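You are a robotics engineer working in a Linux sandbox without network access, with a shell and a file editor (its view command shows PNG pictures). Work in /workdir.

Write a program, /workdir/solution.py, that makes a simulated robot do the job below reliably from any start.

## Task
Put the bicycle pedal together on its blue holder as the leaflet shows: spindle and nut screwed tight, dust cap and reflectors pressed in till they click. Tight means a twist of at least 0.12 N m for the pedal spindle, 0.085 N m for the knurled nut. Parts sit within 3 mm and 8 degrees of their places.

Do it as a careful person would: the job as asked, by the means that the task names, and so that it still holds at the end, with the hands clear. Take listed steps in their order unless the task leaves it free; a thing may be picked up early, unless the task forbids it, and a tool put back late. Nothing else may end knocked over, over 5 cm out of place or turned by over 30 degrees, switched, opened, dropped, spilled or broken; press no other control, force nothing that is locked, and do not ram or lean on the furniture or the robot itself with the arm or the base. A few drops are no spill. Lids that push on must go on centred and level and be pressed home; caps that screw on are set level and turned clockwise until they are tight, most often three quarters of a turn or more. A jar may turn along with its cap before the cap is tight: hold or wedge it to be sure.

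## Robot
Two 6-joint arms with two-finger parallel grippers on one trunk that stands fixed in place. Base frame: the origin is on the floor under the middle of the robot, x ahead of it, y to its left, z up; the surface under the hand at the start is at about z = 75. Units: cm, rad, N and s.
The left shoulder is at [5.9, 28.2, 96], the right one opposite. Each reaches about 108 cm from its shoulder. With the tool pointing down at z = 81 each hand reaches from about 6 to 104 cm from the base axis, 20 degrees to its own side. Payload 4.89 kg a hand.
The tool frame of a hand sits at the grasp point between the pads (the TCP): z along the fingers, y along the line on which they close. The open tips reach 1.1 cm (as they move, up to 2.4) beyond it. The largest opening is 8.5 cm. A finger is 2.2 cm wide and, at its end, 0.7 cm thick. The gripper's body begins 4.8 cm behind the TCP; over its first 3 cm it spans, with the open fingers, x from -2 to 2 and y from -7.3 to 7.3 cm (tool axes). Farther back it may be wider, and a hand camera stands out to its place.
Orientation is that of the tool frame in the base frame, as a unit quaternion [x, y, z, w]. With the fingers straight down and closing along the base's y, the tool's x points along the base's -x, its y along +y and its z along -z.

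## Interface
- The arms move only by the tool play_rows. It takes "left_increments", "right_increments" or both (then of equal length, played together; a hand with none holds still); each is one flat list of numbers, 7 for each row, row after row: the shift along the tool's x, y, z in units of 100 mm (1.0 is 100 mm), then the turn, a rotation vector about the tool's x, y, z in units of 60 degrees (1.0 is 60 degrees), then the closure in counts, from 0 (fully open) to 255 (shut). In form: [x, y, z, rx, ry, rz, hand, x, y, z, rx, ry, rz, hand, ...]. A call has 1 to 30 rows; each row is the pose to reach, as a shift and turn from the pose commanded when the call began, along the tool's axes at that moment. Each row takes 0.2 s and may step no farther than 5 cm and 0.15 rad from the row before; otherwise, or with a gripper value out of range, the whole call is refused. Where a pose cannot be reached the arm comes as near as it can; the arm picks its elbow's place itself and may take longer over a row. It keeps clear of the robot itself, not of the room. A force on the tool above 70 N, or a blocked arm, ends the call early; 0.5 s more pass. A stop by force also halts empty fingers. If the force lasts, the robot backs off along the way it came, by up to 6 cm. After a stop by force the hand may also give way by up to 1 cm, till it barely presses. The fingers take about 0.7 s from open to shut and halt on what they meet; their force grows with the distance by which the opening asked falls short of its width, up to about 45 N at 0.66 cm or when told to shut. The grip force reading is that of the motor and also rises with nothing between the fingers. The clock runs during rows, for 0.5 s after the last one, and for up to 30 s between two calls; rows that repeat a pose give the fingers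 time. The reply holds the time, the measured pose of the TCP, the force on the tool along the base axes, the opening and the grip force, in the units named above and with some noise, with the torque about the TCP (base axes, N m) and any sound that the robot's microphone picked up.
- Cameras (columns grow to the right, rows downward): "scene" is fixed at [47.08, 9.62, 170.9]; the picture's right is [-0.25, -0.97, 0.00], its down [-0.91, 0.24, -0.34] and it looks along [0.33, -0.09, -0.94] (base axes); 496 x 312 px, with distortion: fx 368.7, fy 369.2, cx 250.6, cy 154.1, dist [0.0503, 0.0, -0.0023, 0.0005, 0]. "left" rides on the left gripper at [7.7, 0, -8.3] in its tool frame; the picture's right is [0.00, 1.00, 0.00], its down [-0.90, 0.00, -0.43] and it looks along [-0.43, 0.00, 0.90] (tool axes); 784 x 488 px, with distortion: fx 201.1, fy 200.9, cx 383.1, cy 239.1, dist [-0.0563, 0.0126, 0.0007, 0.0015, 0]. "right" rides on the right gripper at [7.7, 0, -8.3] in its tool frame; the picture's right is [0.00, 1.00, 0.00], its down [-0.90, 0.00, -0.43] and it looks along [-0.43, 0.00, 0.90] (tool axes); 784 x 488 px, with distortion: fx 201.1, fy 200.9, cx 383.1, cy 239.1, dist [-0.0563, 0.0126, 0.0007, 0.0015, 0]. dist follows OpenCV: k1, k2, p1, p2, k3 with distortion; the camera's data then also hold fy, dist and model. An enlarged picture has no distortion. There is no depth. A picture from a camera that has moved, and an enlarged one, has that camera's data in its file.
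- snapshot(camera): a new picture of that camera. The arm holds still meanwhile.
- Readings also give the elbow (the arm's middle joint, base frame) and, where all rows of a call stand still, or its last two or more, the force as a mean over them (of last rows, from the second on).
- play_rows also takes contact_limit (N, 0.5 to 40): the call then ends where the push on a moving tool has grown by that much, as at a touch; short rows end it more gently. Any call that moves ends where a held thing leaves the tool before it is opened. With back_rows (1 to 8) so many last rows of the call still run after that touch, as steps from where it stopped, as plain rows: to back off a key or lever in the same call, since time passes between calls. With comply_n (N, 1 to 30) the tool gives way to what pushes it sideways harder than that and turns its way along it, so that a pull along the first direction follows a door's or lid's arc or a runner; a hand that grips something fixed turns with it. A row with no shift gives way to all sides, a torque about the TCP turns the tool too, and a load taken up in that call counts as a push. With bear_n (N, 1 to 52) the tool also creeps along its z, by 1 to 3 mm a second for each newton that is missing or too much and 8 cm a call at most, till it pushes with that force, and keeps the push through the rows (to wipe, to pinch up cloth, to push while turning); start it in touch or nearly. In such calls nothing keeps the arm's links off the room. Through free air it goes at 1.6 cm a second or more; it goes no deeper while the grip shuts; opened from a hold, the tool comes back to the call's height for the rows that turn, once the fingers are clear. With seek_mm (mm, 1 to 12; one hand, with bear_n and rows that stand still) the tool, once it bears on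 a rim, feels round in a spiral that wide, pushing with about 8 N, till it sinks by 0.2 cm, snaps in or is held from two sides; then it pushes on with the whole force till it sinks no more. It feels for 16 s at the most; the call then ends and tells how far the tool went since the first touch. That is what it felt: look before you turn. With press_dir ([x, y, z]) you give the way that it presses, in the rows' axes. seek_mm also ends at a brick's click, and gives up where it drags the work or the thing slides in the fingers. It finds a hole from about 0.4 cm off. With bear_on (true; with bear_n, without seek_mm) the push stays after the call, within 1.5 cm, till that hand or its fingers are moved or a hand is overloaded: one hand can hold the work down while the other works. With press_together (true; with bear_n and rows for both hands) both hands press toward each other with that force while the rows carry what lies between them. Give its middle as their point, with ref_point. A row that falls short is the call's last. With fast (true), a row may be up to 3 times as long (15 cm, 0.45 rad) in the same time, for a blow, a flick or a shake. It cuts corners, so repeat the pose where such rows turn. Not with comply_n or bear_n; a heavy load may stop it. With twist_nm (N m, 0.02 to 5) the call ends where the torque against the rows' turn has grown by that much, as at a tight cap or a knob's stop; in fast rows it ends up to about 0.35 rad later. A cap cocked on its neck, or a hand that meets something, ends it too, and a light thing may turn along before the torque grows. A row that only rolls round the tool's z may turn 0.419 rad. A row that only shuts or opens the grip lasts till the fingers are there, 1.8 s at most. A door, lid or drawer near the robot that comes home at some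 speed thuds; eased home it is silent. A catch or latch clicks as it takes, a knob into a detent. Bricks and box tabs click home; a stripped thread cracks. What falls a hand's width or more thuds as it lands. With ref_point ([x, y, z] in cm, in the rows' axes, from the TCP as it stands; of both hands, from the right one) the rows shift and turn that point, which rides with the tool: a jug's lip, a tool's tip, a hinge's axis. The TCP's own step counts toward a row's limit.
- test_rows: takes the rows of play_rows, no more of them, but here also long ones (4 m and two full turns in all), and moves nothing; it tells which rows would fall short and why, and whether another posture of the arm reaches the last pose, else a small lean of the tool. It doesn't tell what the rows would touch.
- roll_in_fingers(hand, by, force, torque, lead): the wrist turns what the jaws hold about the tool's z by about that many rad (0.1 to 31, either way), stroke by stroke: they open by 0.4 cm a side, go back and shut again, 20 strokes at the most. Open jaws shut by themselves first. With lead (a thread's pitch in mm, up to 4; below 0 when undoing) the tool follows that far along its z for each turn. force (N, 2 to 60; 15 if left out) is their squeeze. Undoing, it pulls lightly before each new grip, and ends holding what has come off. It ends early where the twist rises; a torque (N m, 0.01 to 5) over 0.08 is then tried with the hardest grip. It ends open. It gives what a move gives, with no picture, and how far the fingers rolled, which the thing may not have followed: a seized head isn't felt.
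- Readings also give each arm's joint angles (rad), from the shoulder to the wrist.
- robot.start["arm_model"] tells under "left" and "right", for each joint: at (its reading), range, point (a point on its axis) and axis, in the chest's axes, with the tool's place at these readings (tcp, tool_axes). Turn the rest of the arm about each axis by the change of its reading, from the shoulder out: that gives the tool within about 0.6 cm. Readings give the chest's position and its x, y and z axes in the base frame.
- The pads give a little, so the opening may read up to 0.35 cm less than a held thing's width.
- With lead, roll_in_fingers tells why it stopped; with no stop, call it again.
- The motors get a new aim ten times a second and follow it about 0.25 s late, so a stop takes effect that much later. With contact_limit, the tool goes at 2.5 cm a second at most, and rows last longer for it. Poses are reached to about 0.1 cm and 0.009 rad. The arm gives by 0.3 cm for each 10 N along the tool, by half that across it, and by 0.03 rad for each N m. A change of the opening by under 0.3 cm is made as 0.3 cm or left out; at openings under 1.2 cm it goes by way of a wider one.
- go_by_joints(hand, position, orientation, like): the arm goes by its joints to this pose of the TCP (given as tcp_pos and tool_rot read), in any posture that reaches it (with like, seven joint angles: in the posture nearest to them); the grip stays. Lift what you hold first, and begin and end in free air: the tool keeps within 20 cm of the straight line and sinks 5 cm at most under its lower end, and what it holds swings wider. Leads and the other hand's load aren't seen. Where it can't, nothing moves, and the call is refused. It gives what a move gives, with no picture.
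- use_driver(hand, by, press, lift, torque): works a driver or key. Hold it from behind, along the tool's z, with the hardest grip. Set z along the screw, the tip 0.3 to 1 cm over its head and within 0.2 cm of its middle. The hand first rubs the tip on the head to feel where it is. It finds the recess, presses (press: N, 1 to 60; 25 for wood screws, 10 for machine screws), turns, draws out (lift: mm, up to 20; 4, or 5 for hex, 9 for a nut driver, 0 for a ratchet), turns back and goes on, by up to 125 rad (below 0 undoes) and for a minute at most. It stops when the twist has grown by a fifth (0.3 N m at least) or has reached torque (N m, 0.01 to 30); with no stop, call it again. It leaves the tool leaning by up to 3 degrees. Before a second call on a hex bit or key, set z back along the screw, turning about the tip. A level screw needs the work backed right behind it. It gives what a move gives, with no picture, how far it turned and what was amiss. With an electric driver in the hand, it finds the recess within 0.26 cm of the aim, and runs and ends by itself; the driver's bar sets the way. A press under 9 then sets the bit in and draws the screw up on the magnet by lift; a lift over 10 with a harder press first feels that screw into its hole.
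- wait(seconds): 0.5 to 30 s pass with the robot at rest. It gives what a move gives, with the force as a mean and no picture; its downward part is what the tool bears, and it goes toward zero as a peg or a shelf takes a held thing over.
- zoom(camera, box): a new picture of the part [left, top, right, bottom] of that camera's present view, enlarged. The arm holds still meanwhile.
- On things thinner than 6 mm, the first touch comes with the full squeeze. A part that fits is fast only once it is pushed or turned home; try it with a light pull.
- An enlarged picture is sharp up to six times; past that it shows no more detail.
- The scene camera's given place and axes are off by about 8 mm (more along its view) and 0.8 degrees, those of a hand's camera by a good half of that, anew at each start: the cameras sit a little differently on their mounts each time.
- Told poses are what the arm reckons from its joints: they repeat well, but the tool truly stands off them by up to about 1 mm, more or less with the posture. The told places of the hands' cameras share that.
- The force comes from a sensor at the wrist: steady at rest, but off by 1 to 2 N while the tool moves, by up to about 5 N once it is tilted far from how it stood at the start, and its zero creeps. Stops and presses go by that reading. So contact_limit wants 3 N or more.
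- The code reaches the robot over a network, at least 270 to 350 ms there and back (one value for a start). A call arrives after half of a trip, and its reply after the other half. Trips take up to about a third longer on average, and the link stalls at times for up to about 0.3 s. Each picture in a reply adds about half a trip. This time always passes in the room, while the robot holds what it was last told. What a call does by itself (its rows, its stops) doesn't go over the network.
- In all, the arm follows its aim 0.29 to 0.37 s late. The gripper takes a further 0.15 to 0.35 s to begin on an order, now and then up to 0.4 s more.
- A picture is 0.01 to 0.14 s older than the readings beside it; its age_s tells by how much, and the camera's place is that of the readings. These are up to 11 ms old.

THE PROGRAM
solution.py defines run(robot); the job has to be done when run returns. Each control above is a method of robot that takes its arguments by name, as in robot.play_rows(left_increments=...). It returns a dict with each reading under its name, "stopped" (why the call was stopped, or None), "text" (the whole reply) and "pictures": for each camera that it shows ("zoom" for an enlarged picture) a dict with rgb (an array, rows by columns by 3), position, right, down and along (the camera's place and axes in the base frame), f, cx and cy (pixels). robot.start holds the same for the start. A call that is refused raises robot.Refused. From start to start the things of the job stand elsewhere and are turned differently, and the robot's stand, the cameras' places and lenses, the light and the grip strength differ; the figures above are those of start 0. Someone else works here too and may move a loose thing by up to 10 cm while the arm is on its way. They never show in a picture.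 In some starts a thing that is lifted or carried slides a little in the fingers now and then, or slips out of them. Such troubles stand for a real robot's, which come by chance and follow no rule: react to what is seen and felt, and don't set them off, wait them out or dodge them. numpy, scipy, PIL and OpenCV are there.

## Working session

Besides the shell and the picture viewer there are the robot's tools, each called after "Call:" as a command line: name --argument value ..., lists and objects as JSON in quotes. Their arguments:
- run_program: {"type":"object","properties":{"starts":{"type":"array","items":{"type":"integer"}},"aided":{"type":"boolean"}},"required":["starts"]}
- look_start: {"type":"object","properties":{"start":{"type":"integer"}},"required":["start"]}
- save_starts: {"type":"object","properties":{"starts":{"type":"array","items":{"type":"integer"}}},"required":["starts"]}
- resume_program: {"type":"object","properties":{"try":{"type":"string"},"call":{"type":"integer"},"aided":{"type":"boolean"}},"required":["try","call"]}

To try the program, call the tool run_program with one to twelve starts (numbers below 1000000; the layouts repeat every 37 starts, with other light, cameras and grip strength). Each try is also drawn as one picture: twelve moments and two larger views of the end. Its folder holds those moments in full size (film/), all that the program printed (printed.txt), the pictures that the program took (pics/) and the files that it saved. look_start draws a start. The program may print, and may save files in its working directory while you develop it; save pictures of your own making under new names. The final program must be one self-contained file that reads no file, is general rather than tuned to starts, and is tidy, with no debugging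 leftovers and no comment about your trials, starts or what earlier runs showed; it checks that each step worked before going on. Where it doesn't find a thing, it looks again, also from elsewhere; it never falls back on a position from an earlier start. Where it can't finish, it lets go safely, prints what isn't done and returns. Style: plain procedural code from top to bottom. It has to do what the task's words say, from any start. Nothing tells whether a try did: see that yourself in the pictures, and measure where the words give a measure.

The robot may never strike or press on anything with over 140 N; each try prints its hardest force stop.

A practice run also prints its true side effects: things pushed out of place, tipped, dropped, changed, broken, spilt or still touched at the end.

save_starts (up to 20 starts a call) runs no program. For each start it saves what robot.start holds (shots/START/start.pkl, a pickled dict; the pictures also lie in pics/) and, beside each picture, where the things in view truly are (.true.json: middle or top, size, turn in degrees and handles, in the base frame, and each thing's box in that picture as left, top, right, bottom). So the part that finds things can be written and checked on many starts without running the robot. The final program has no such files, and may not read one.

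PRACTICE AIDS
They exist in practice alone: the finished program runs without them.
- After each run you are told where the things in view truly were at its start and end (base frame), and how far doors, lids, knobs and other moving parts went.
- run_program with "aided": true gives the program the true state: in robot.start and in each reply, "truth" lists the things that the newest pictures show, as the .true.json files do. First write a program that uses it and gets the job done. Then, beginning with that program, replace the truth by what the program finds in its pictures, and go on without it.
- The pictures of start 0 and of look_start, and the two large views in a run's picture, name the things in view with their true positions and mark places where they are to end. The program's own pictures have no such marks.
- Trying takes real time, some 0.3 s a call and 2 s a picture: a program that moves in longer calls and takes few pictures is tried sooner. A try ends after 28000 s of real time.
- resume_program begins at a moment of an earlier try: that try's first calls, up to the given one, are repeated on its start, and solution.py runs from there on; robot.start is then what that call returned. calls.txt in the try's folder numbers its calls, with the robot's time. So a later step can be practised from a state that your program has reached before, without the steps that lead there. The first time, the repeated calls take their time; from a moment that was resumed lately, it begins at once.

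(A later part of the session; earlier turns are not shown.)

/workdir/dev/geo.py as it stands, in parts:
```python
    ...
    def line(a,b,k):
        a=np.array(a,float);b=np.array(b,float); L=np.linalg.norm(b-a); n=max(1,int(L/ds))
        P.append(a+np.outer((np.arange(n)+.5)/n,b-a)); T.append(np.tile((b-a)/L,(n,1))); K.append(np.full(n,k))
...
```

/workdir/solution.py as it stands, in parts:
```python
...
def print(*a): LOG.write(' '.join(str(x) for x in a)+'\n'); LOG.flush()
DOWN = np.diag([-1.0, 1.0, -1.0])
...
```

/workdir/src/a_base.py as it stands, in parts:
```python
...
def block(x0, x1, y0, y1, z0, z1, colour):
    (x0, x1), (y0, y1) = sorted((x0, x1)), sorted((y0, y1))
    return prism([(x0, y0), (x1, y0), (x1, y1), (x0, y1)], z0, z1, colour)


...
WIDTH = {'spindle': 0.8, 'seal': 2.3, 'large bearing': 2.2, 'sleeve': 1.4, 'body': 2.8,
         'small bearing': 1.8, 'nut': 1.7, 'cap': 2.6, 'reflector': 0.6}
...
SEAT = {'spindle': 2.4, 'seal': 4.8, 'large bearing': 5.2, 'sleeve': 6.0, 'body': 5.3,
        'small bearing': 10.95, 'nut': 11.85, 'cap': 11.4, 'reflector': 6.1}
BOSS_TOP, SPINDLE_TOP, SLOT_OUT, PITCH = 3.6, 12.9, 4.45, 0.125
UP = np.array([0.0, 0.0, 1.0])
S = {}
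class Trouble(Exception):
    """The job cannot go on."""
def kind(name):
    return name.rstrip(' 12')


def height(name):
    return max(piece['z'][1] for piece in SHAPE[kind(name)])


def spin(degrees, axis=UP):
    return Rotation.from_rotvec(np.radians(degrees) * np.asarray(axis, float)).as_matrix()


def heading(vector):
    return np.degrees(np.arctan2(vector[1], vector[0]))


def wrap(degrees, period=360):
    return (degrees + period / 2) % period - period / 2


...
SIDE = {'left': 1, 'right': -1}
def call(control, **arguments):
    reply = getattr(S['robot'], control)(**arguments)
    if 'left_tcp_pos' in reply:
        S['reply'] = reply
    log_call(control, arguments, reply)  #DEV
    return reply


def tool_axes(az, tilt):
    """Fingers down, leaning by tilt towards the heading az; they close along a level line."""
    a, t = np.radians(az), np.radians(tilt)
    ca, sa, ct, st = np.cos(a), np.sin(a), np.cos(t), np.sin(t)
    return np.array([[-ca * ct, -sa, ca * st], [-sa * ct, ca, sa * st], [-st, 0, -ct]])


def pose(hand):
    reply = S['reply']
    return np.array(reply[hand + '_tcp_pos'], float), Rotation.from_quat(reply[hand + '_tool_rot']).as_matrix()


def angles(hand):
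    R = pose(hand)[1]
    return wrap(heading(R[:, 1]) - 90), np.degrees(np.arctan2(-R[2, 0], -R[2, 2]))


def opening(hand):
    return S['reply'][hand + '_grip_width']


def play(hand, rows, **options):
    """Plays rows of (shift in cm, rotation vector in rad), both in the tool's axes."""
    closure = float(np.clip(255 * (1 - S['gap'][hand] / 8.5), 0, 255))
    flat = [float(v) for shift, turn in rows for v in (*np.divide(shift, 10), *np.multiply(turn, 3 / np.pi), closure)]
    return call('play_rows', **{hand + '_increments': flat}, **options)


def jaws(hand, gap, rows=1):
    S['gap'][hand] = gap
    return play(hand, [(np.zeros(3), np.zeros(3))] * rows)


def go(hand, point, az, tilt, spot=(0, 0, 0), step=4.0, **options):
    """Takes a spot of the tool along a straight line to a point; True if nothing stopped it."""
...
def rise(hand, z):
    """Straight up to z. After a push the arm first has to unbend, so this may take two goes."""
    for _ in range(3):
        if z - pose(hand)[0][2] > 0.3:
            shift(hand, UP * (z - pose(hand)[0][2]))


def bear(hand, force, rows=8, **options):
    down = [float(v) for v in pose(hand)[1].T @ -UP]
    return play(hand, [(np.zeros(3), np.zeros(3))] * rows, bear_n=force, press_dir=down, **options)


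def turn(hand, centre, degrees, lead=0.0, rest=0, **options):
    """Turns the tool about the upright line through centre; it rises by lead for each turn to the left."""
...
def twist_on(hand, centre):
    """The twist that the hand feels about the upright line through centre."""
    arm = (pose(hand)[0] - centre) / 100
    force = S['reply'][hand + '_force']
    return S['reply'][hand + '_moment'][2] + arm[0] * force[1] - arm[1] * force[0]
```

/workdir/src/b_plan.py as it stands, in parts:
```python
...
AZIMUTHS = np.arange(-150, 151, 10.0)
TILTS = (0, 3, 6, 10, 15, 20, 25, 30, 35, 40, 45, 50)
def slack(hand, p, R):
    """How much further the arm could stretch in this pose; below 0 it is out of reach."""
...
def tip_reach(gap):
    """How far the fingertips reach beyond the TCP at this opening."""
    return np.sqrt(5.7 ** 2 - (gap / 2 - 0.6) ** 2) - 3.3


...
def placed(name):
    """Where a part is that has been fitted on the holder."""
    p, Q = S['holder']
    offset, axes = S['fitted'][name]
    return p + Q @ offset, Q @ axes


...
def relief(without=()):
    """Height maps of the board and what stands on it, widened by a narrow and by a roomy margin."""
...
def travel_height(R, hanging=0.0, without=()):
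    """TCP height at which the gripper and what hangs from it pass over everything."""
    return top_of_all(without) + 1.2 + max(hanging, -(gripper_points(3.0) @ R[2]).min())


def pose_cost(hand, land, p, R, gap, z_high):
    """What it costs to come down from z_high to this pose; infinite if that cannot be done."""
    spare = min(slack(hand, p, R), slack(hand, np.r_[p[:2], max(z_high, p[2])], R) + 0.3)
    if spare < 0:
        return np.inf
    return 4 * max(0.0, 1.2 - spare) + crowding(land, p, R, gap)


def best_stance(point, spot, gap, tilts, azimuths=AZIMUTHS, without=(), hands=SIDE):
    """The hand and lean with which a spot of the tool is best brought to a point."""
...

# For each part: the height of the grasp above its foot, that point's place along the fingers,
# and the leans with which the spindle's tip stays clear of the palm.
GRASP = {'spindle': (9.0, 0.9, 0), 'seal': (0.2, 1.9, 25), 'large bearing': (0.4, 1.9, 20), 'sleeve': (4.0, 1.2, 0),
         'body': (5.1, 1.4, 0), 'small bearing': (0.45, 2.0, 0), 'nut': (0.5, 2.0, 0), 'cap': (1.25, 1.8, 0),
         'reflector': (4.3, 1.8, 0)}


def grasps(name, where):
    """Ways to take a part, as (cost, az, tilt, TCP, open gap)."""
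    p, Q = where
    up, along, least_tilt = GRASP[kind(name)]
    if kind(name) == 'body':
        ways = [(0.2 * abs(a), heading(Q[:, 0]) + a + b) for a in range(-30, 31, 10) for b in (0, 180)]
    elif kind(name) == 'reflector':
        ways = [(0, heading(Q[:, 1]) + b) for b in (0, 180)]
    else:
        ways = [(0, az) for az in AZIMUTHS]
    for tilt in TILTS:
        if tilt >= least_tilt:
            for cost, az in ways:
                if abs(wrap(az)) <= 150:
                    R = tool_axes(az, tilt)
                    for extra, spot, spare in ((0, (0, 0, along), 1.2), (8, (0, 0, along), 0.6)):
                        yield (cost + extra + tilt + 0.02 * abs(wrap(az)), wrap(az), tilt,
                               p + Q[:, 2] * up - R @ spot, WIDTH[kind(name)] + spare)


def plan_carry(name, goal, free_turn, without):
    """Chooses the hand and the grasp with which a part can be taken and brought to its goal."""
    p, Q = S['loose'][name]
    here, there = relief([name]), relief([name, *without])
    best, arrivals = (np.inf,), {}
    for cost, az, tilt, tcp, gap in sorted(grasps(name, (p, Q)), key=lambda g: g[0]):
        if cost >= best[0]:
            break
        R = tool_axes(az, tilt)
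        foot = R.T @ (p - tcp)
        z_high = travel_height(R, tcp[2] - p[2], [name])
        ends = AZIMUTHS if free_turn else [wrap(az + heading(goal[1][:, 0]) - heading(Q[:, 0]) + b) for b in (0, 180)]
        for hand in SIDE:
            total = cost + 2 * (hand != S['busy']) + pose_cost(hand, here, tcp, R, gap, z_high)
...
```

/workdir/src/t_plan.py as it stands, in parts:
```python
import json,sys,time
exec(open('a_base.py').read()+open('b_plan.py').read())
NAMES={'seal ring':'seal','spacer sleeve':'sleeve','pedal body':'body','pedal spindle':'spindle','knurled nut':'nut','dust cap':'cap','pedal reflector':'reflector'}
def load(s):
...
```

```bash
cd /workdir/src; python3 - <<'E'
s=open('b_plan.py').read()
s=s[:s.index("# For each part: the height of the grasp")]
s+='''# For each part: the height of the grasp above its foot, that point's place along the fingers,
# and the least lean with which the spindle's tip stays clear of the palm.
GRASP = {'spindle': (9.0, 0.9, 0), 'seal': (0.2, 1.9, 25), 'large bearing': (0.4, 1.9, 20), 'sleeve': (4.0, 1.2, 0),
         'body': (5.1, 1.4, 0), 'small bearing': (0.45, 2.0, 0), 'nut': (0.5, 2.0, 0), 'cap': (1.25, 1.8, 0),
         'reflector': (4.3, 1.8, 0)}
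# Height of the foot at which the hand lets a part go, where that is above its seat.
LET_GO = {'spindle': 3.1, 'small bearing': 11.2, 'nut': 12.5, 'reflector': 7.8}


def goal_of(name):
    """Where a part belongs."""
    p, Q = S['holder']
    if kind(name) != 'reflector':
        return p + UP * SEAT[name], Q @ spin(90)
    hub, Q = placed('body')
    return np.r_[hub[:2], p[2] + SEAT['reflector']] + Q[:, 0] * SLOT_OUT * S['slots'][0], Q


def arrival(hand, name, foot, axes, gap, land):
    """The best way, as (cost, az, tilt), to set a part on its place, given how it sits in the tool's frame."""
    tilt = np.degrees(np.arctan2(-axes[0, 2], -axes[2, 2]))
    if tilt < GRASP[kind(name)][2] - 4:
        return np.inf, 0, 0
    p, Q = goal_of(name)
    p[2] = S['holder'][0][2] + LET_GO.get(kind(name), SEAT[kind(name)])
    level = tool_axes(0, tilt)
    z_high = travel_height(level, -(level @ foot)[2], [name])
    ends = AZIMUTHS
    if kind(name) in ('body', 'reflector'):
        ends = wrap(heading(Q[:, 0]) - heading(level @ axes[:, 0]) + np.array([0, 180]))
    costs = {}
    for az in ends[np.abs(ends) <= 150]:
        R = tool_axes(az, tilt)
        costs[az] = pose_cost(hand, land, p - R @ foot, R, gap, z_high) + 0.02 * abs(az)
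    if name in ('spindle', 'nut'):
        costs = {az: max(costs.get(az - a, np.inf) for a in range(0, 61, 10)) for az in costs}
    az = min(costs, key=costs.get)
    return costs[az], az, tilt


def tower_relief(name):
    """The height maps for fitting a part; what it is threaded onto or slid into is left out."""
    close = {'nut': ['spindle', 'small bearing'], 'cap': ['spindle', 'nut'], 'small bearing': ['spindle'],
             'reflector': ['body']}
    return relief([name, *close.get(kind(name), S['fitted'])])


def grasps(name):
    """Ways to take a part, as (cost, az, tilt, point on the part, spot of the tool, open gap)."""
    p, Q = S['loose'][name]
    up, along, least_tilt = GRASP[kind(name)]
    if kind(name) == 'body':
        ways = [(0.2 * abs(a), heading(Q[:, 0]) + a + b) for a in range(-30, 31, 10) for b in (0, 180)]
    elif kind(name) == 'reflector':
        ways = [(0, heading(Q[:, 1]) + b) for b in (0, 180)]
    else:
        ways = [(0, az) for az in AZIMUTHS]
    return sorted(((cost + extra + tilt + 0.02 * abs(wrap(az)), wrap(az), tilt, p + Q[:, 2] * up, np.array([0, 0, along]),
                    WIDTH[kind(name)] + spare)
                   for tilt in TILTS if tilt >= least_tilt for cost, az in ways if abs(wrap(az)) <= 150
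                   for extra, spare in ((0, 1.2), (8, 0.6))), key=lambda grasp: grasp[0])


def plan_carry(name):
    """Chooses the hand and the grasp with which a part can be taken and brought to its place."""
    p, Q = S['loose'][name]
    here, there = relief([name]), tower_relief(name)
    best, arrivals = (np.inf, None), {}
    for cost, az, tilt, point, spot, gap in grasps(name):
        if cost >= best[0]:
            break
        R = tool_axes(az, tilt)
        tcp = point - R @ spot
        z_high = travel_height(R, tcp[2] - p[2], [name])
        for hand in SIDE:
            total = cost + 2 * (hand != S['busy']) + pose_cost(hand, here, tcp, R, gap, z_high)
            if total < best[0]:
                key = hand, tilt, gap, az if kind(name) in ('body', 'reflector') else 0
                if key not in arrivals:
                    arrivals[key] = arrival(hand, name, R.T @ (p - tcp), R.T @ Q, gap, there)[0]
                if total + arrivals[key] < best[0]:
                    best = total + arrivals[key], (hand, az, tilt, Q.T @ (point - p), spot, gap)
    return best[1]


def plan_strokes(point, spot, gap, tilts, without):
    """The hand, the lean and the widest sweep of headings for turning something about an upright line."""
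    land, best = relief(without), (-np.inf, None)
    for hand in SIDE:
        for tilt in tilts:
            run = []
            for az in AZIMUTHS:
                R = tool_axes(az, tilt)
                p = point - R @ spot(tilt)
                free = np.isfinite(pose_cost(hand, land, p, R, gap, p[2] + 2))
                run = run + [az] if free else []
                if len(run) > 3:
                    worth = min(len(run), 25) - 0.2 * tilt + 2 * (hand == S['busy'])
                    if worth > best[0]:
                        best = worth, (hand, tilt, run[-1], run[max(0, len(run) - 25)])
    return best[1]
'''
open('b_plan.py','w').write(s)
E
cat > d_steps.py <<'E'


# ---------------------------------------------------------------- getting about

def in_reach(hand, stops):
    """Whether the arm can follow straight lines through these (TCP, az, tilt)."""
    for (p0, az0, tilt0), (p1, az1, tilt1) in zip(stops, stops[1:]):
        for share in np.linspace(0.1, 0.9, 9):
            R = tool_axes(az0 + share * (az1 - az0), tilt0 + share * (tilt1 - tilt0))
            if slack(hand, p0 + share * (p1 - p0), R) < -0.3:
                return False
    return True


def travel(hand, tcp, az, tilt, hanging=0.0, without=()):
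    """Goes up, across over everything and stays above tcp; True if it got there."""
    z_start = travel_height(pose(hand)[1], hanging, without)
    z_end = max(tcp[2], travel_height(tool_axes(az, tilt), hanging, without))
    rise(hand, z_start)
    start, end = (pose(hand)[0], *angles(hand)), (np.r_[tcp[:2], z_end], az, tilt)
    stops = [start, end]
    for inward in range(4, 30, 4):
        if in_reach(hand, stops):
            break
        stops = [start]
        for p, a, t in (start, end):
            out = (p - [6, 42 * SIDE[hand], 0]) * [1, 1, 0]
            stops.append((p - inward * out / np.linalg.norm(out), a, t))
        stops.append(end)
    return all(go(hand, *stop) for stop in stops[1:])


def park(hand):
    if np.linalg.norm(pose(hand)[0][:2] - [45, 48 * SIDE[hand]]) > 3:
        travel(hand, np.array([45, 48 * SIDE[hand], 100]), 0, 10)


def take_over(hand):
    """Only one hand at a time works over the board."""
    park('left' if hand == 'right' else 'right')
    S['busy'] = hand


def stand_over(hand, point, az, tilt, spot, gap, above):
    """Brings a spot of the empty tool to a little above a point."""
    take_over(hand)
    rise(hand, travel_height(pose(hand)[1]))
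    S['gap'][hand] = gap
    point = point + UP * above
    return (travel(hand, point - tool_axes(az, tilt) @ spot, az, tilt)
            and go(hand, point, az, tilt, spot, step=2.5))


# ---------------------------------------------------------------- fetching

def holds(hand, name):
    return -0.4 < opening(hand) - WIDTH[kind(name)] < 0.25


def moved(name, before, after):
    turned = abs(wrap(heading(after[1][:, 0]) - heading(before[1][:, 0]), 180))
    return np.linalg.norm(after[0] - before[0]) > 1.0 or (kind(name) in ('body', 'reflector') and turned > 8)


def still_there(hand, name):
    """Looks at a loose part again and keeps what was seen; False if it is gone or stands elsewhere."""
    before = S['loose'].pop(name)
    seen = sight(hand, name, before)
    if seen is not None:
        S['loose'][name] = seen
    return seen is not None and not moved(name, before, seen)


def pick_up(name):
    """Takes a part into a hand and returns that hand, or None if this try failed."""
    if name not in S['loose']:
        search(name)
    plan = plan_carry(name)
    note('plan', name, plan, S['loose'][name][0])  #DEV
    if plan is None:
        raise Trouble(f'no hand can bring the {name} from where it is to its place')
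    hand, az, tilt, grip, spot, gap = plan

    def point():
        p, Q = S['loose'][name]
        return p + Q @ grip

    yaw = heading(S['loose'][name][1][:, 0])
    above = height(name) - grip[2] + 2.5
    if not (stand_over(hand, point(), az, tilt, spot, gap, above) and still_there(hand, name)):
        return None
    if kind(name) in ('body', 'reflector'):
        az += wrap(heading(S['loose'][name][1][:, 0]) - yaw, 180)
    go(hand, point() + UP * (above - 1.0), az, tilt, spot)
    if not go(hand, point(), az, tilt, spot, step=0.5, contact_limit=6):
        still_there(hand, name)
        return None
    if not still_there(hand, name):
        return None
    tcp, R = pose(hand)
    if np.linalg.norm(point() - tcp - R @ spot) > 0.15:
        go(hand, point(), az, tilt, spot, step=0.5, contact_limit=6)
    jaws(hand, 0)
    p, Q = S['loose'].pop(name)
    if not holds(hand, name):
        jaws(hand, gap)
        return None
    tcp, R = pose(hand)
    foot = R.T @ (p - tcp)
    S['held'] = hand, name, foot * [1, 0, 1], R.T @ Q
    S['origin'] = p, Q
    return hand


def lost(hand, name):
    """True if the part has slipped out of the hand."""
    if holds(hand, name):
        return False
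    jaws(hand, 0)
    if holds(hand, name):
        return False
    note('LOST', name)  #DEV
    S['held'] = None
    return True


def line_up(hand, name, entry):
    """Holds the part upright just above the height where it meets the tower; gives (az, tilt) or None."""
    gap = WIDTH[kind(name)] + 0.6
    for again in (False, True, True):
        foot, axes = S['held'][2:]
        cost, az, tilt = arrival(hand, name, foot, axes, gap, tower_relief(name))
        if not np.isfinite(cost):
            return None
        R = tool_axes(az, tilt)
        point = np.r_[goal_of(name)[0][:2], S['holder'][0][2] + entry + 1.0]
        arrived = travel(hand, point - R @ foot, az, tilt, -(R @ foot)[2])
        if lost(hand, name):
            return None
        if arrived:
            sight_held()
            sight_tower(hand)
            now = S['held'][3]
            if abs(np.degrees(np.arctan2(-now[0, 2], -now[2, 2])) - tilt) < 4:
                break
    else:
        return None
    foot, axes = S['held'][2:]
    tilt = np.degrees(np.arctan2(-axes[0, 2], -axes[2, 2]))
    p, Q = goal_of(name)
    if kind(name) in ('body', 'reflector'):
        az += wrap(heading(Q[:, 0]) - heading(tool_axes(az, tilt) @ axes[:, 0]), 180)
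    go(hand, np.r_[p[:2], S['holder'][0][2] + entry + 0.4], az, tilt, foot, step=1.0)
    return None if lost(hand, name) else (az, tilt)


def foot_height():
    """Height of the held part's foot above the holder's foot."""
    hand, _, foot, _ = S['held']
    tcp, R = pose(hand)
    return (tcp + R @ foot)[2] - S['holder'][0][2]


def set_on(name, entry, enough, force):
    """Fetches a part and lowers it onto the tower till its foot is below the height that is enough."""
    for _ in range(10):
        if S['held'] is None and pick_up(name) is None:
            continue
        hand = S['held'][0]
        stance = line_up(hand, name, entry)
        if stance is None:
            if S['held'] is not None:
                put_down()
            continue
        low = LET_GO.get(kind(name), SEAT[kind(name)]) - 0.3
        point = np.r_[goal_of(name)[0][:2], S['holder'][0][2] + low]
        go(hand, point, *stance, S['held'][2], step=0.4, contact_limit=force)
        if lost(hand, name):
            continue
        note('set', name, 'foot', round(foot_height(), 2), 'enough', enough)  #DEV
        if foot_height() < enough:
            return hand
    raise Trouble(f'the {name} would not go onto its place')


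def let_go():
    """Leaves the held part on the tower."""
    hand, name, foot, axes = S['held']
    tcp, R = pose(hand)
    p, Q = S['holder']
    goal, goal_axes = goal_of(name)
    S['fitted'][name] = Q.T @ (np.r_[goal[:2], max(goal[2], (tcp + R @ foot)[2])] - p), Q.T @ goal_axes
    S['held'] = None
    jaws(hand, WIDTH[kind(name)] + 0.8)


def put_down():
    """Stands the held part on the board again."""
    hand, name, foot, axes = S['held']
    note('PUT DOWN', name)  #DEV
    raise Trouble(f'the {name} sits badly in the hand')


def mark_home(name):
    offset, axes = S['fitted'][name]
    S['fitted'][name] = np.r_[offset[:2], SEAT[kind(name)]], axes


# ---------------------------------------------------------------- pressing and screwing

def press(name, forces, gap=0.0, tilts=TILTS, azimuths=AZIMUTHS, aside=0.0, clicks=False):
    """Presses on a fitted part with the fingertips; True once it is home."""
    def spot(tilt):
        return np.array([1.0 * (tilt > 0), 0, tip_reach(gap)])

    def top():
        p, Q = placed(name)
        return p + UP * height(name) + aside * Q[:, 0]

    home = S['holder'][0][2] + SEAT[kind(name)] + height(name)
    beside = [n for n in S['fitted'] if n != 'cap' or name == 'cap']
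    stance = best_stance(np.r_[top()[:2], home], spot, gap, tilts, azimuths, beside)
    if stance is None:
        raise Trouble(f'no hand can press on the {name}')
    hand, az, tilt = stance
    other = hand != S['busy']
    stand_over(hand, top(), az, tilt, spot(tilt), gap, 3.0 if gap == 0 else SPINDLE_TOP - SEAT[name] + 1.0)
    if other:
        sight_tower(hand)
    go(hand, top() + UP * 0.8, az, tilt, spot(tilt), step=0.5, contact_limit=8)
    go(hand, np.r_[top()[:2], home - 0.5], az, tilt, spot(tilt), step=0.4, contact_limit=5)
    clicked = 'heard' in S['reply']['text']
    for force in forces:
        if not (clicked and clicks):
            clicked = 'heard' in bear(hand, force)['text']
            note('press', name, force, round((pose(hand)[0] + pose(hand)[1] @ spot(tilt))[2] - home, 2), clicked)  #DEV
    tcp, R = pose(hand)
    proud = (tcp + R @ spot(tilt))[2] - home
    note('pressed', name, stance, round(proud, 2), clicked)  #DEV
    rise(hand, tcp[2] + 1.5)
    if abs(proud) < 0.25:
        mark_home(name)
    return abs(proud) < 0.25 and (clicked or not clicks or forces[-1] >= 50)


def screw_down(name, grip, along, gap, limit, turned):
    """Turns a part clockwise, stroke by stroke, till it resists; gives the turns it has made."""
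    def spot(tilt):
        return np.array([0.6 * (tilt > 6 and name == 'nut'), 0, along])

    def point():
        return placed(name)[0] + UP * grip

    plan = plan_strokes(point(), spot, gap, TILTS[:8], list(S['fitted']))
    note('strokes', name, plan)  #DEV
    if plan is None:
        raise Trouble(f'no hand can turn the {name}')
    hand, tilt, first, last = plan
    if hand != S['busy']:
        stand_over(hand, point(), first, tilt, spot(tilt), gap, 4.0)
        sight_tower(hand)
    elif not first >= angles(hand)[0] >= last:
        stand_over(hand, point(), first, tilt, spot(tilt), gap, 3.0)
    else:
        go(hand, point(), angles(hand)[0], tilt, spot(tilt))
    stops = 0
    while turned < 8.0 and stops < 3:
        if first - angles(hand)[0] > 10:
            turn(hand, point(), first - angles(hand)[0])
        go(hand, point(), first, tilt, spot(tilt), step=1.0)
        jaws(hand, 0)
        if not holds(hand, name):
            jaws(hand, gap)
            break
        stopped = turn(hand, point(), last - first, PITCH, twist_nm=limit)['stopped']
        made = wrap(first - angles(hand)[0] - 120) + 120
        turned += made / 360
        offset, axes = S['fitted'][name]
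        S['fitted'][name] = np.r_[offset[:2], max(SEAT[name], offset[2] - PITCH * made / 360)], axes
        note('stroke', name, round(turned, 2), stopped and stopped[:60])  #DEV
        jaws(hand, gap)
        if stopped:
            stops += 1
            if turned > 4.0:
                break
    return turned, (hand, tilt, first, last), spot(tilt)


def tighten(hand, centre, last, enough):
    """Shuts the jaws and turns clockwise in small steps, at most to the heading last; gives the twist reached."""
    play(hand, [(np.zeros(3), np.zeros(3))] * 4)
    zero = twist_on(hand, centre)
    gap = S['gap'][hand]
    jaws(hand, 0, rows=3)
    twist = best = twist_on(hand, centre) - zero
    while twist < enough and angles(hand)[0] - 5 > last:
        turn(hand, centre, -5 if twist > 0.04 else -10, rest=3)
        twist = twist_on(hand, centre) - zero
        best = max(best, twist)
        note('twist', round(angles(hand)[0]), round(twist, 3), opening(hand))  #DEV
    jaws(hand, gap)
    return best


def start_thread(name, entry, enough):
    """Sets a threaded part on and gives it its first sixth of a turn under a light push."""
    hand = set_on(name, entry, enough, 5)
    centre = goal_of(name)[0]
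    bear(hand, 4, rows=4)
    turn(hand, centre, -55, bear_n=4)
    note('started', name, round(foot_height(), 2))  #DEV
    let_go()


def fit_spindle():
    start_thread('spindle', BOSS_TOP, BOSS_TOP - 0.15)
    screw_down('spindle', 9.0, 1.2, 2.0, 0.06, 0.15)
    mark_home('spindle')

    def spot(tilt):
        return np.array([0.7, 0, tip_reach(2.0) - 0.35])

    for _ in range(4):
        centre = S['holder'][0] + UP * (BOSS_TOP + 0.7)
        plan = plan_strokes(centre, spot, 3.2, (30, 35), ['spindle'])
        note('hex', plan)  #DEV
        if plan is None:
            break
        hand, tilt, first, last = plan
        stand_over(hand, centre, first - 30, tilt, spot(tilt), 3.2, 3.0)
        sight_tower(hand)
        sight_fitted(hand, 'spindle')
        p, Q = placed('spindle')
        centre = np.r_[p[:2], centre[2]]
        if abs(p[2] - S['holder'][0][2] - SEAT['spindle']) > 0.25:
            raise Trouble('the spindle does not go down in its thread')
        az = first - (first - heading(Q[:, 0])) % 60
        go(hand, centre + UP * 1.5, az, tilt, spot(tilt))
        go(hand, centre, az, tilt, spot(tilt), step=0.4, contact_limit=8)
        if tighten(hand, centre, last, 0.2) >= 0.2:
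            return
    raise Trouble('the spindle is not tight')


def fit_seal():
    set_on('seal', SPINDLE_TOP, SEAT['seal'] + 0.3, 8)
    let_go()
    mark_home('seal')


def fit_bearing(name, rest, least_tilt):
    hand = set_on(name, SPINDLE_TOP, rest, 8)
    bear(hand, 18)
    let_go()
    for _ in range(3):
        if press(name, (25, 38, 50, 50), 1.05, [t for t in TILTS if t >= least_tilt]):
            return
    raise Trouble(f'the {name} does not go home')


def fit_loosely(name):
    set_on(name, SPINDLE_TOP, SEAT[name] + 0.25, 8)
    let_go()
    mark_home(name)


def fit_nut():
    start_thread('nut', SPINDLE_TOP, SPINDLE_TOP - 0.1)
    turned, (hand, tilt, first, last), spot = screw_down('nut', 0.5, 2.0, 2.6, 0.06, 0.15)
    mark_home('nut')
    centre = placed('nut')[0] + UP * 0.5
    for _ in range(3):
        if first - angles(hand)[0] > 10:
            turn(hand, centre, first - angles(hand)[0])
        go(hand, centre, first, tilt, spot, step=1.0)
        if tighten(hand, centre, max(last, first - 90), 0.15) >= 0.12:
            break
    else:
        raise Trouble('the nut is not tight')
    if not press('nut', (), 0.0):
        note('nut not down')  #DEV


def square_body():
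    """The body spins freely on its bearings: turns it to lie along the holder."""
    for _ in range(3):
        hand = S['busy']
        view_tower(hand)
        sight_fitted(hand, 'body')
        p, Q = placed('body')
        error = wrap(heading(goal_of('body')[1][:, 0]) - heading(Q[:, 0]), 180)
        note('body yaw error', round(error, 1))  #DEV
        if abs(error) < 3:
            return
        turn_body(p + UP * 4.9, heading(Q[:, 0]), error)
    raise Trouble('the body does not lie along the holder')


def turn_body(hub, yaw, error):
    spot = np.array([0, 0, 1.8])
    for share in (1.0, 0.5, 0.25):
        best = None
        for tilt in TILTS:
            for az in wrap(yaw + np.array([0, 180, 15, -15, 165, 195, 30, -30, 150, 210])):
                for hand in SIDE:
                    ends = [(a, tool_axes(a, tilt)) for a in (az, az + share * error)]
                    if best is None and all(abs(a) < 150 and slack(hand, hub - R @ spot + UP * 5, R) > 0.3 for a, R in ends):
                        best = hand, az, tilt
        if best is not None:
            hand, az, tilt = best
            stand_over(hand, hub, az, tilt, spot, 4.0, 4.5)
            if go(hand, hub, az, tilt, spot, step=0.5, contact_limit=6):
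                jaws(hand, 0)
                turn(hand, hub, share * error)
                jaws(hand, 4.0)
            return


def fit_cap():
    set_on('cap', SPINDLE_TOP, SEAT['cap'] + 0.5, 8)
    let_go()
    if not any(press('cap', (20, 30, 40, 50), clicks=True) for _ in range(2)):
        raise Trouble('the dust cap does not click in')


def fit_reflector(name):
    set_on(name, 11.1, 9.0, 5)
    let_go()
    p, Q = placed(name)
    azimuths = wrap(heading(Q[:, 1]) + np.array([0, 180]))
    if not any(press(name, (15, 25, 35, 50), azimuths=azimuths[np.abs(azimuths) < 150], aside=0.4 * S['slots'][0],
                     clicks=True) for _ in range(2)):
        raise Trouble('a reflector does not click in')
    S['slots'].pop(0)


# ---------------------------------------------------------------- the job

def run(robot):
    S.update(robot=robot, reply=robot.start, gap={'left': 8.5, 'right': 8.5}, fixtures=[], loose={}, fitted={},
             hulls={}, busy='left', held=None, slots=[-1, 1], mount={}, bias={})
    begin_log()  #DEV
    steps = [('finding the parts', survey),
             ('spindle', fit_spindle),
             ('seal ring', fit_seal),
             ('large bearing', lambda: fit_bearing('large bearing', 6.3, 25)),
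             ('sleeve', lambda: fit_loosely('sleeve')),
             ('body', lambda: fit_loosely('body')),
             ('small bearing', lambda: fit_bearing('small bearing', SPINDLE_TOP - 0.1, 0)),
             ('nut', fit_nut),
             ('dust cap', fit_cap),
             ('body in line', square_body),
             ('first reflector', lambda: fit_reflector('reflector 1')),
             ('second reflector', lambda: fit_reflector('reflector 2')),
             ('last check of the body', square_body)]
    try:
        while steps:
            note('=====', steps[0][0])  #DEV
            steps[0][1]()
            steps.pop(0)
            note_truth()  #DEV
        print('The pedal is assembled.')
    except (Trouble, robot.Refused) as reason:
        print(f'Stopped: {reason}. Not done: {", ".join(name for name, _ in steps)}.')
        note('STOPPED', reason)  #DEV
        note_truth()  #DEV
    for hand in SIDE:
        park(hand)
E
cat > x_truth.py <<'E'


# ---- dev shim
import pickle, traceback
np.set_printoptions(precision=2, suppress=True, linewidth=220)
NAMES={'seal ring':'seal','spacer sleeve':'sleeve','pedal body':'body','pedal spindle':'spindle','knurled nut':'nut','dust cap':'cap','pedal reflector':'reflector','pedal holder':'holder'}
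D={'n':0,'T':{}}
def begin_log():
    D['log']=open('log.txt','w'); D['calls']=open('moves.txt','w')
    take_truth(S['robot'].start)
def note(*a):
    t=f"#{D['n']} t={S['reply'].get('time_s',0):.0f} "+' '.join(str(x) for x in a).replace('np.float64','').replace('array','')
    D['log'].write(t+'\n'); D['log'].flush(); D['calls'].write(t+'\n')
def take_truth(reply):
    D['truth']=reply.get('truth') or []
    for t in D['truth']:
        n=NAMES.get(t['name'],t['name'])
        if n in WIDTH and n!='reflector' or n=='holder': D['T'][n]=t
def log_call(control,arguments,reply):
    D['n']+=1
    if reply.get('pictures'): take_truth(reply)
    if 'left_tcp_pos' in reply:
        h=next((x for x in SIDE if x+'_increments' in arguments),S['busy'])
        notes=[l[:150] for l in reply['text'].split('\n') if not l.startswith(('left_','right_','chest','time_s','left joints','right joints')) and l.strip()]
        opts={k:v for k,v in arguments.items() if k in('contact_limit','bear_n','twist_nm')}
        az,tilt=angles(h)
        D['calls'].write(f"#{D['n']} t={reply['time_s']:.1f} {h[0]} n={len(arguments.get(h+'_increments',[]))//7} {opts or ''} p={pose(h)[0]} az={az:.1f} tilt={tilt:.1f} F={reply[h+'_force']} M={reply[h+'_moment']} w={opening(h)} g={reply[h+'_grasp_force']} {notes or ''}\n"); D['calls'].flush()
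        odd=[l for l in notes if not any(k in l for k in('torque grew','push on','touch','contact'))]
        if odd: note('   text',odd)
def true_pose(t):
    n=NAMES.get(t['name'],t['name'])
    return np.r_[t['centre'][:2],t['foot_top_z'][0]],spin(t['yaw'])
def true_of(name,near=None):
    c=[t for t in D['truth'] if NAMES.get(t['name'],t['name'])==kind(name)]
    if near is not None: c.sort(key=lambda t:np.linalg.norm(np.array(t['centre'][:2])-near[:2]))
    return c[0] if c else None
def brief(t): return f"{NAMES.get(t['name'],t['name'])}:{t['centre']} z{t['foot_top_z'][0]} y{t['yaw']:.0f} t{t['tilt']}"
def note_truth():
    if 'truth' not in S['robot'].start: return
    call('snapshot',camera=S['busy'])
    note('   truth',' | '.join(brief(t) for t in D['truth'] if NAMES.get(t['name'],t['name']) in [kind(n) for n in S['fitted']][-2:]+['holder']))
def keep(tag,hand,pic,**more):
    state={k:S.get(k) for k in('holder','loose','fitted','held','slots','gap','mount','bias')}
    pic={k:v for k,v in pic.items() if k!='rgb'}
    pickle.dump(dict(n=D['n'],tag=tag,hand=hand,pic=pic,pose=pose(hand),width=opening(hand),truth=D['truth'],state=state,**more),open(f"v{D['n']:04d}_{tag.replace(' ','_')}.pkl",'wb'))
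E
cat > y_fake.py <<'E'


# ---- truth-backed sight, taking the pictures that the real one will take
LENS = np.array([7.69, 0, -8.365])
LENS_AXES = np.array([[0, 1, 0], [-0.9026, 0, -0.4305], [-0.4305, 0, 0.9026]]).T
def look(hand, point, radius, tag):
    p, R = pose(hand)
    q = (point - p - R @ LENS) @ R @ LENS_AXES
    x, y = q[:2] / q[2]
    r2 = min(x * x + y * y, 4.0)
    k = 201 * (1 - 0.0563 * r2 + 0.0126 * r2 * r2)
    half = np.array([392, 244]) / np.clip(244 / (201 * radius / q[2] * np.sqrt(1 + y * y)), 1, 6)
    middle = np.clip([383 + k * x, 239 + k * y], half, [784, 488] - half)
    pic = call('zoom', camera=hand, box=[int(round(v)) for v in (*(middle - half), *(middle + half))])['pictures']['zoom']
    keep(tag, hand, pic)
    return pic
def survey():
    H = true_pose(D['T']['holder'])[0] if 'holder' in D['T'] else np.array([85, 3, 76.2])
    S['holder'] = np.r_[H[:2], 76.2], np.eye(3)
    S['fixtures'] = [([block(-1, 1, -1, 1, 0, 11.5, 'steel')], S['holder'][0], np.eye(3))]
    for hand in ('right', 'left'):
        take_over(hand)
        overview(hand)
        s = SIDE[hand]
        for az, tilt, far in ((0, 20, 6), (-50, 30, 4), (-110, 20, 6), (-60, 10, 12), (40, 35, 5), (-20, 40, 3)):
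            R = tool_axes(az * s, tilt)
            tcp = S['holder'][0] + UP * 3.6 - R @ [4, 0, 8 + far]
            tcp[2] = max(tcp[2], travel_height(R))
            if slack(hand, tcp, R) > 0.5 and travel(hand, tcp, az * s, tilt):
                look(hand, S['holder'][0] + UP * 2, 7, 'cal')
                look(hand, S['holder'][0] + UP * 3, 2, 'calz')
    S['fixtures'] = []
def overview(hand):
    H = S['holder'][0]
    for y in (28, 8):
        R = tool_axes(0, 20)
        eye = H + [-17, y * SIDE[hand], 29]
        S['gap'][hand] = 0
        travel(hand, eye - R @ LENS, 0, 20)
        look(hand, H + [-3, y * SIDE[hand], 0], 13, 'over')
        for t in D['truth']:
            n = NAMES.get(t['name'], t['name'])
            if n == 'holder': S['holder'] = true_pose(t)[0], np.eye(3)
            if n == 'reflector':
                if np.linalg.norm(np.array(t['centre'][:2]) - H[:2]) < 6 and t['centre'][2] > 83: continue
                if any(kind(m) == n and np.linalg.norm(w[0][:2] - t['centre'][:2]) < 1 for m, w in S['loose'].items()): continue
                n = next((m for m in ('reflector 1', 'reflector 2') if m not in S['loose'] and m not in S['fitted']), None)
            if n and kind(n) in WIDTH and n not in S['fitted']:
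                S['loose'][n] = true_pose(t); D.setdefault('tilt', {})[n] = t['tilt']; D.setdefault('seen', {})[n] = t
def search(name):
    for hand in (S['busy'], 'left' if S['busy'] == 'right' else 'right'):
        take_over(hand); overview(hand)
        if name in S['loose']:
            note('FOUND', brief(D['seen'][name]), D['seen'][name]['size'])
            if 12 < D['tilt'][name] < (168 if kind(name) not in ('body', 'cap', 'spindle') else 200): raise Trouble(f'{name} is not upright')
            return
    raise Trouble(f'the {name} cannot be found')
def sight(hand, name, where):
    look(hand, where[0] + UP * height(name) * 0.6, max(2.5, height(name) * 0.7), 'see ' + kind(name))
    t = true_of(name, where[0])
    if t is None or np.linalg.norm(true_pose(t)[0] - where[0]) > 2.5 or 12 < t['tilt'] < 168:
        note('GONE', name, t and brief(t)); return None
    if np.linalg.norm(true_pose(t)[0] - where[0]) > 0.2: note('MOVED', name, brief(t), where[0])
    return true_pose(t)
def sight_held():
    hand, name, foot, axes = S['held']
    tcp, R = pose(hand)
    look(hand, tcp + R @ (foot + axes[:, 2] * height(name) * 0.5), max(2.0, height(name) * 0.6), 'held ' + kind(name))
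    t = true_of(name, tcp)
    if t is None: return note('held not in truth')
    centre = R.T @ (np.array(t['centre']) - tcp)
    slide = centre - foot - axes[:, 2] * height(name) / 2
    note('held', name, 'slide', slide, 'tilt', t['tilt'], 'yaw', t['yaw'], 'SLID' if np.linalg.norm(slide) > 0.25 or 1.5 < t['tilt'] < 178 else '')
    if np.linalg.norm(slide) > 0.2 and t['tilt'] < 3:
        S['held'] = hand, name, foot + slide * [1, 0, 1], axes
def sight_tower(hand):
    H = S['holder'][0]
    look(hand, H + UP * (7 if S['fitted'] else 3), 6.5, 'tower')
    t = true_of('holder')
    if t is not None:
        S['holder'] = true_pose(t)[0], np.eye(3)
    if 'body' in S['fitted'] and true_of('body'):
        S['fitted']['body'] = S['fitted']['body'][0], spin(wrap(true_of('body')['yaw'] - 90, 180) + 90)
def view_tower(hand):
    stance = best_stance(S['holder'][0] + UP * 17, lambda t: np.array([0, 0, 4.0]), 3.0, (15, 20, 25, 30), hands=[hand])
    stand_over(hand, S['holder'][0] + UP * 17, stance[1], stance[2], np.array([0, 0, 4.0]), 6.0, 0)
def sight_fitted(hand, name):
    p, Q = placed(name)
    look(hand, p + UP * (1.8 if name == 'spindle' else 3), 2.5 if name == 'spindle' else 6, 'fitted ' + kind(name))
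    t = true_of(name, p)
    note('fitted', brief(t))
    yaw = t['yaw'] if name != 'body' else wrap(t['yaw'] - 90, 180) + 90
    S['fitted'][name] = np.r_[S['fitted'][name][0][:2], t['foot_top_z'][0] - 76.2], spin(yaw)
E
cat > ../build.sh <<'E'
#!/bin/bash
cd /workdir/src
case $1 in
 fake) cat a_base.py b_plan.py d_steps.py x_truth.py y_fake.py > ../solution.py;;
 dev) cat a_base.py b_plan.py c_vision.py d_steps.py x_truth.py > ../solution.py;;
 final) cat a_base.py b_plan.py c_vision.py d_steps.py | grep -v '#DEV$' > ../solution.py;;
esac
python3 -m py_compile ../solution.py && wc -l ../solution.py
E
chmod +x ../build.sh; ../build.sh fake; grep -h -o "\['[^]]*\]$" ../runs/01[0-9]_start0/log.txt | cut -c1-60 | sort | uniq -c | sort -rn | head -20; python3 -c "
import json
print([t for t in json.load(open('/workdir/shots/0/pics/000_scene.true.json'))['things'] if 'hold' in t['name']])"
```

```text
1040 ../solution.py
     14 ['left hand out of reach, approached as far as the arm can: 
      2 ['stopped in row 5 (left hand): the force on the tool change
      2 ['right hand out of reach, approached as far as the arm can:
      2 ['heard: snap']
      1 ['stopped in row 9 (right hand): the force on the tool chang
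      1 ['stopped in row 8 (right hand): the force on the tool chang
      1 ['stopped in row 7 (right hand): the force on the tool chang
      1 ['stopped in row 6 (right hand): the force on the tool chang
      1 ['stopped in row 5 (right hand): the force on the tool chang
      1 ['stopped in row 4 (left hand): the force on the tool change
      1 ['stopped in row 3 (right hand): the force on the tool chang
      1 ['stopped in row 18 (right hand): the force on the tool chan
      1 ['stopped in row 16 (left hand): the force on the tool chang
      1 ['stopped in row 12 (left hand): the torque grew by the amou
[{'name': 'pedal holder', 'centre': [84.0, 4.0, 78.0], 'size': [11.0, 8.0, 3.6], 'yaw': -90.0, 'tilt': 0, 'foot_top_z': [76.2, 79.8], 'box': [218, 130, 264, 168]}]
```

Call:
run_program --starts '[0,6,19]' --aided true

```text
start 0: the program ran to its end; ended at 373 s after 200 calls; force stops 1, the hardest at 70 N; side effects: none; picture: runs/020_start0/film.png
truly, at the start (base frame, cm): seal ring middle [78.0, 26.0, 77.4], turned -90.0 degrees; large bearing middle [87.0, 33.0, 77.4], turned -90.0 degrees; spacer sleeve middle [92.5, 2.4, 78.7], turned -162.0 degrees; pedal body middle [92.3, -15.6, 79.2], turned 86.0 degrees; small bearing middle [78.0, -9.0, 77.4], turned -90.0 degrees; pedal spindle middle [87.0, 19.0, 82.0], turned -90.0 degrees; knurled nut middle [78.0, -17.0, 77.2], turned -90.0 degrees; dust cap middle [75.7, -31.9, 77.2], turned -161.0 degrees; pedal reflector middle [87.5, -26.0, 79.1], turned -90.0 degrees; pedal reflector middle [92.5, -26.0, 79.1], turned -90.0 degrees; pedal holder middle [84.0, 4.0, 78.0], turned -90.0 degrees; pedal project board middle [84.0, 4.0, 76.7], turned -90.0 degrees
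truly, at the end (base frame, cm): seal ring middle [84.1, 4.0, 81.2], turned -92.0 degrees; large bearing middle [84.1, 4.0, 81.8], turned -91.0 degrees; spacer sleeve middle [84.1, 4.0, 84.7], turned -129.0 degrees; pedal body middle [84.1, 4.0, 84.6], turned 89.0 degrees; small bearing middle [78.0, -9.0, 77.4], turned -90.0 degrees; pedal spindle middle [84.1, 4.0, 83.9], turned -57.0 degrees; knurled nut middle [78.0, -17.0, 77.2], turned -90.0 degrees; dust cap middle [75.7, -31.9, 77.2], turned -161.0 degrees; pedal reflector middle [87.5, -26.0, 79.1], turned -90.0 degrees; pedal reflector middle [92.5, -26.0, 79.1], turned -90.0 degrees
Stopped: no hand can bring the small bearing from where it is to its place. Not done: small bearing, nut, dust cap, body in line, first reflector, second reflector, last check of the body.

start 6: the program ran to its end; ended at 391 s after 217 calls; force stops 1, the hardest at 94 N; side effects: none; picture: runs/020_start6/film.png
truly, at the start (base frame, cm): seal ring middle [78.0, 16.0, 77.4], turned -90.0 degrees; large bearing middle [87.0, 23.0, 77.4], turned -90.0 degrees; spacer sleeve middle [87.9, -15.7, 78.7], turned -30.0 degrees; pedal body middle [94.4, 6.5, 79.2], turned 10.0 degrees; small bearing middle [78.0, -19.0, 77.4], turned -90.0 degrees; pedal spindle middle [87.0, 9.0, 82.0], turned -90.0 degrees; knurled nut middle [78.0, -27.0, 77.2], turned -90.0 degrees; dust cap middle [69.2, -20.9, 77.2], turned 14.0 degrees; pedal reflector middle [87.5, -36.0, 79.1], turned -90.0 degrees; pedal reflector middle [92.5, -36.0, 79.1], turned -90.0 degrees; pedal holder middle [84.0, -6.0, 78.0], turned -90.0 degrees; pedal project board middle [84.0, -6.0, 76.7], turned -90.0 degrees
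truly, at the end (base frame, cm): seal ring middle [84.0, -6.0, 81.2], turned -90.0 degrees; large bearing middle [84.0, -6.0, 81.8], turned -90.0 degrees; spacer sleeve middle [84.0, -6.0, 84.7], turned -32.0 degrees; pedal body middle [84.0, -6.0, 84.6], turned -90.0 degrees; small bearing middle [78.0, -19.0, 77.4], turned -90.0 degrees; pedal spindle middle [84.0, -6.0, 83.9], turned -60.0 degrees; knurled nut middle [78.0, -27.0, 77.2], turned -90.0 degrees; dust cap middle [69.2, -20.9, 77.2], turned 14.0 degrees; pedal reflector middle [87.5, -36.0, 79.1], turned -90.0 degrees; pedal reflector middle [92.5, -36.0, 79.1], turned -90.0 degrees
Stopped: no hand can bring the small bearing from where it is to its place. Not done: small bearing, nut, dust cap, body in line, first reflector, second reflector, last check of the body.

start 19: the program ran to its end; ended at 146 s after 77 calls; force stops 0; side effects: none; picture: runs/020_start19/film.png
truly, at the start (base frame, cm): seal ring middle [83.0, 26.0, 77.4], turned -90.0 degrees; large bearing middle [92.0, 33.0, 77.4], turned -90.0 degrees; spacer sleeve middle [88.8, 23.5, 78.7], turned -33.0 degrees; pedal body middle [96.1, -8.9, 79.2], turned -5.0 degrees; small bearing middle [83.0, -9.0, 77.4], turned -90.0 degrees; pedal spindle middle [92.0, 19.0, 82.0], turned -90.0 degrees; knurled nut middle [83.0, -17.0, 77.2], turned -90.0 degrees; dust cap middle [75.6, -31.4, 77.2], turned 84.0 degrees; pedal reflector middle [92.5, -26.0, 79.1], turned -90.0 degrees; pedal reflector middle [97.5, -26.0, 79.1], turned -90.0 degrees; pedal holder middle [89.0, 4.0, 78.0], turned -90.0 degrees; pedal project board middle [89.0, 4.0, 76.7], turned -90.0 degrees
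truly, at the end (base frame, cm): seal ring middle [83.0, 26.0, 77.4], turned -90.0 degrees; large bearing middle [92.0, 33.0, 77.4], turned -90.0 degrees; spacer sleeve middle [88.8, 23.5, 78.7], turned -33.0 degrees; pedal body middle [96.1, -8.9, 79.2], turned -5.0 degrees; small bearing middle [83.0, -9.0, 77.4], turned -90.0 degrees; pedal spindle middle [89.0, 4.0, 84.4], turned -7.0 degrees; knurled nut middle [83.0, -17.0, 77.2], turned -90.0 degrees; dust cap middle [75.6, -31.4, 77.2], turned 84.0 degrees; pedal reflector middle [92.5, -26.0, 79.1], turned -90.0 degrees; pedal reflector middle [97.5, -26.0, 79.1], turned -90.0 degrees
Stopped: the spindle does not go down in its thread. Not done: spindle, seal ring, large bearing, sleeve, body, small bearing, nut, dust cap, body in line, first reflector, second reflector, last check of the body.
```

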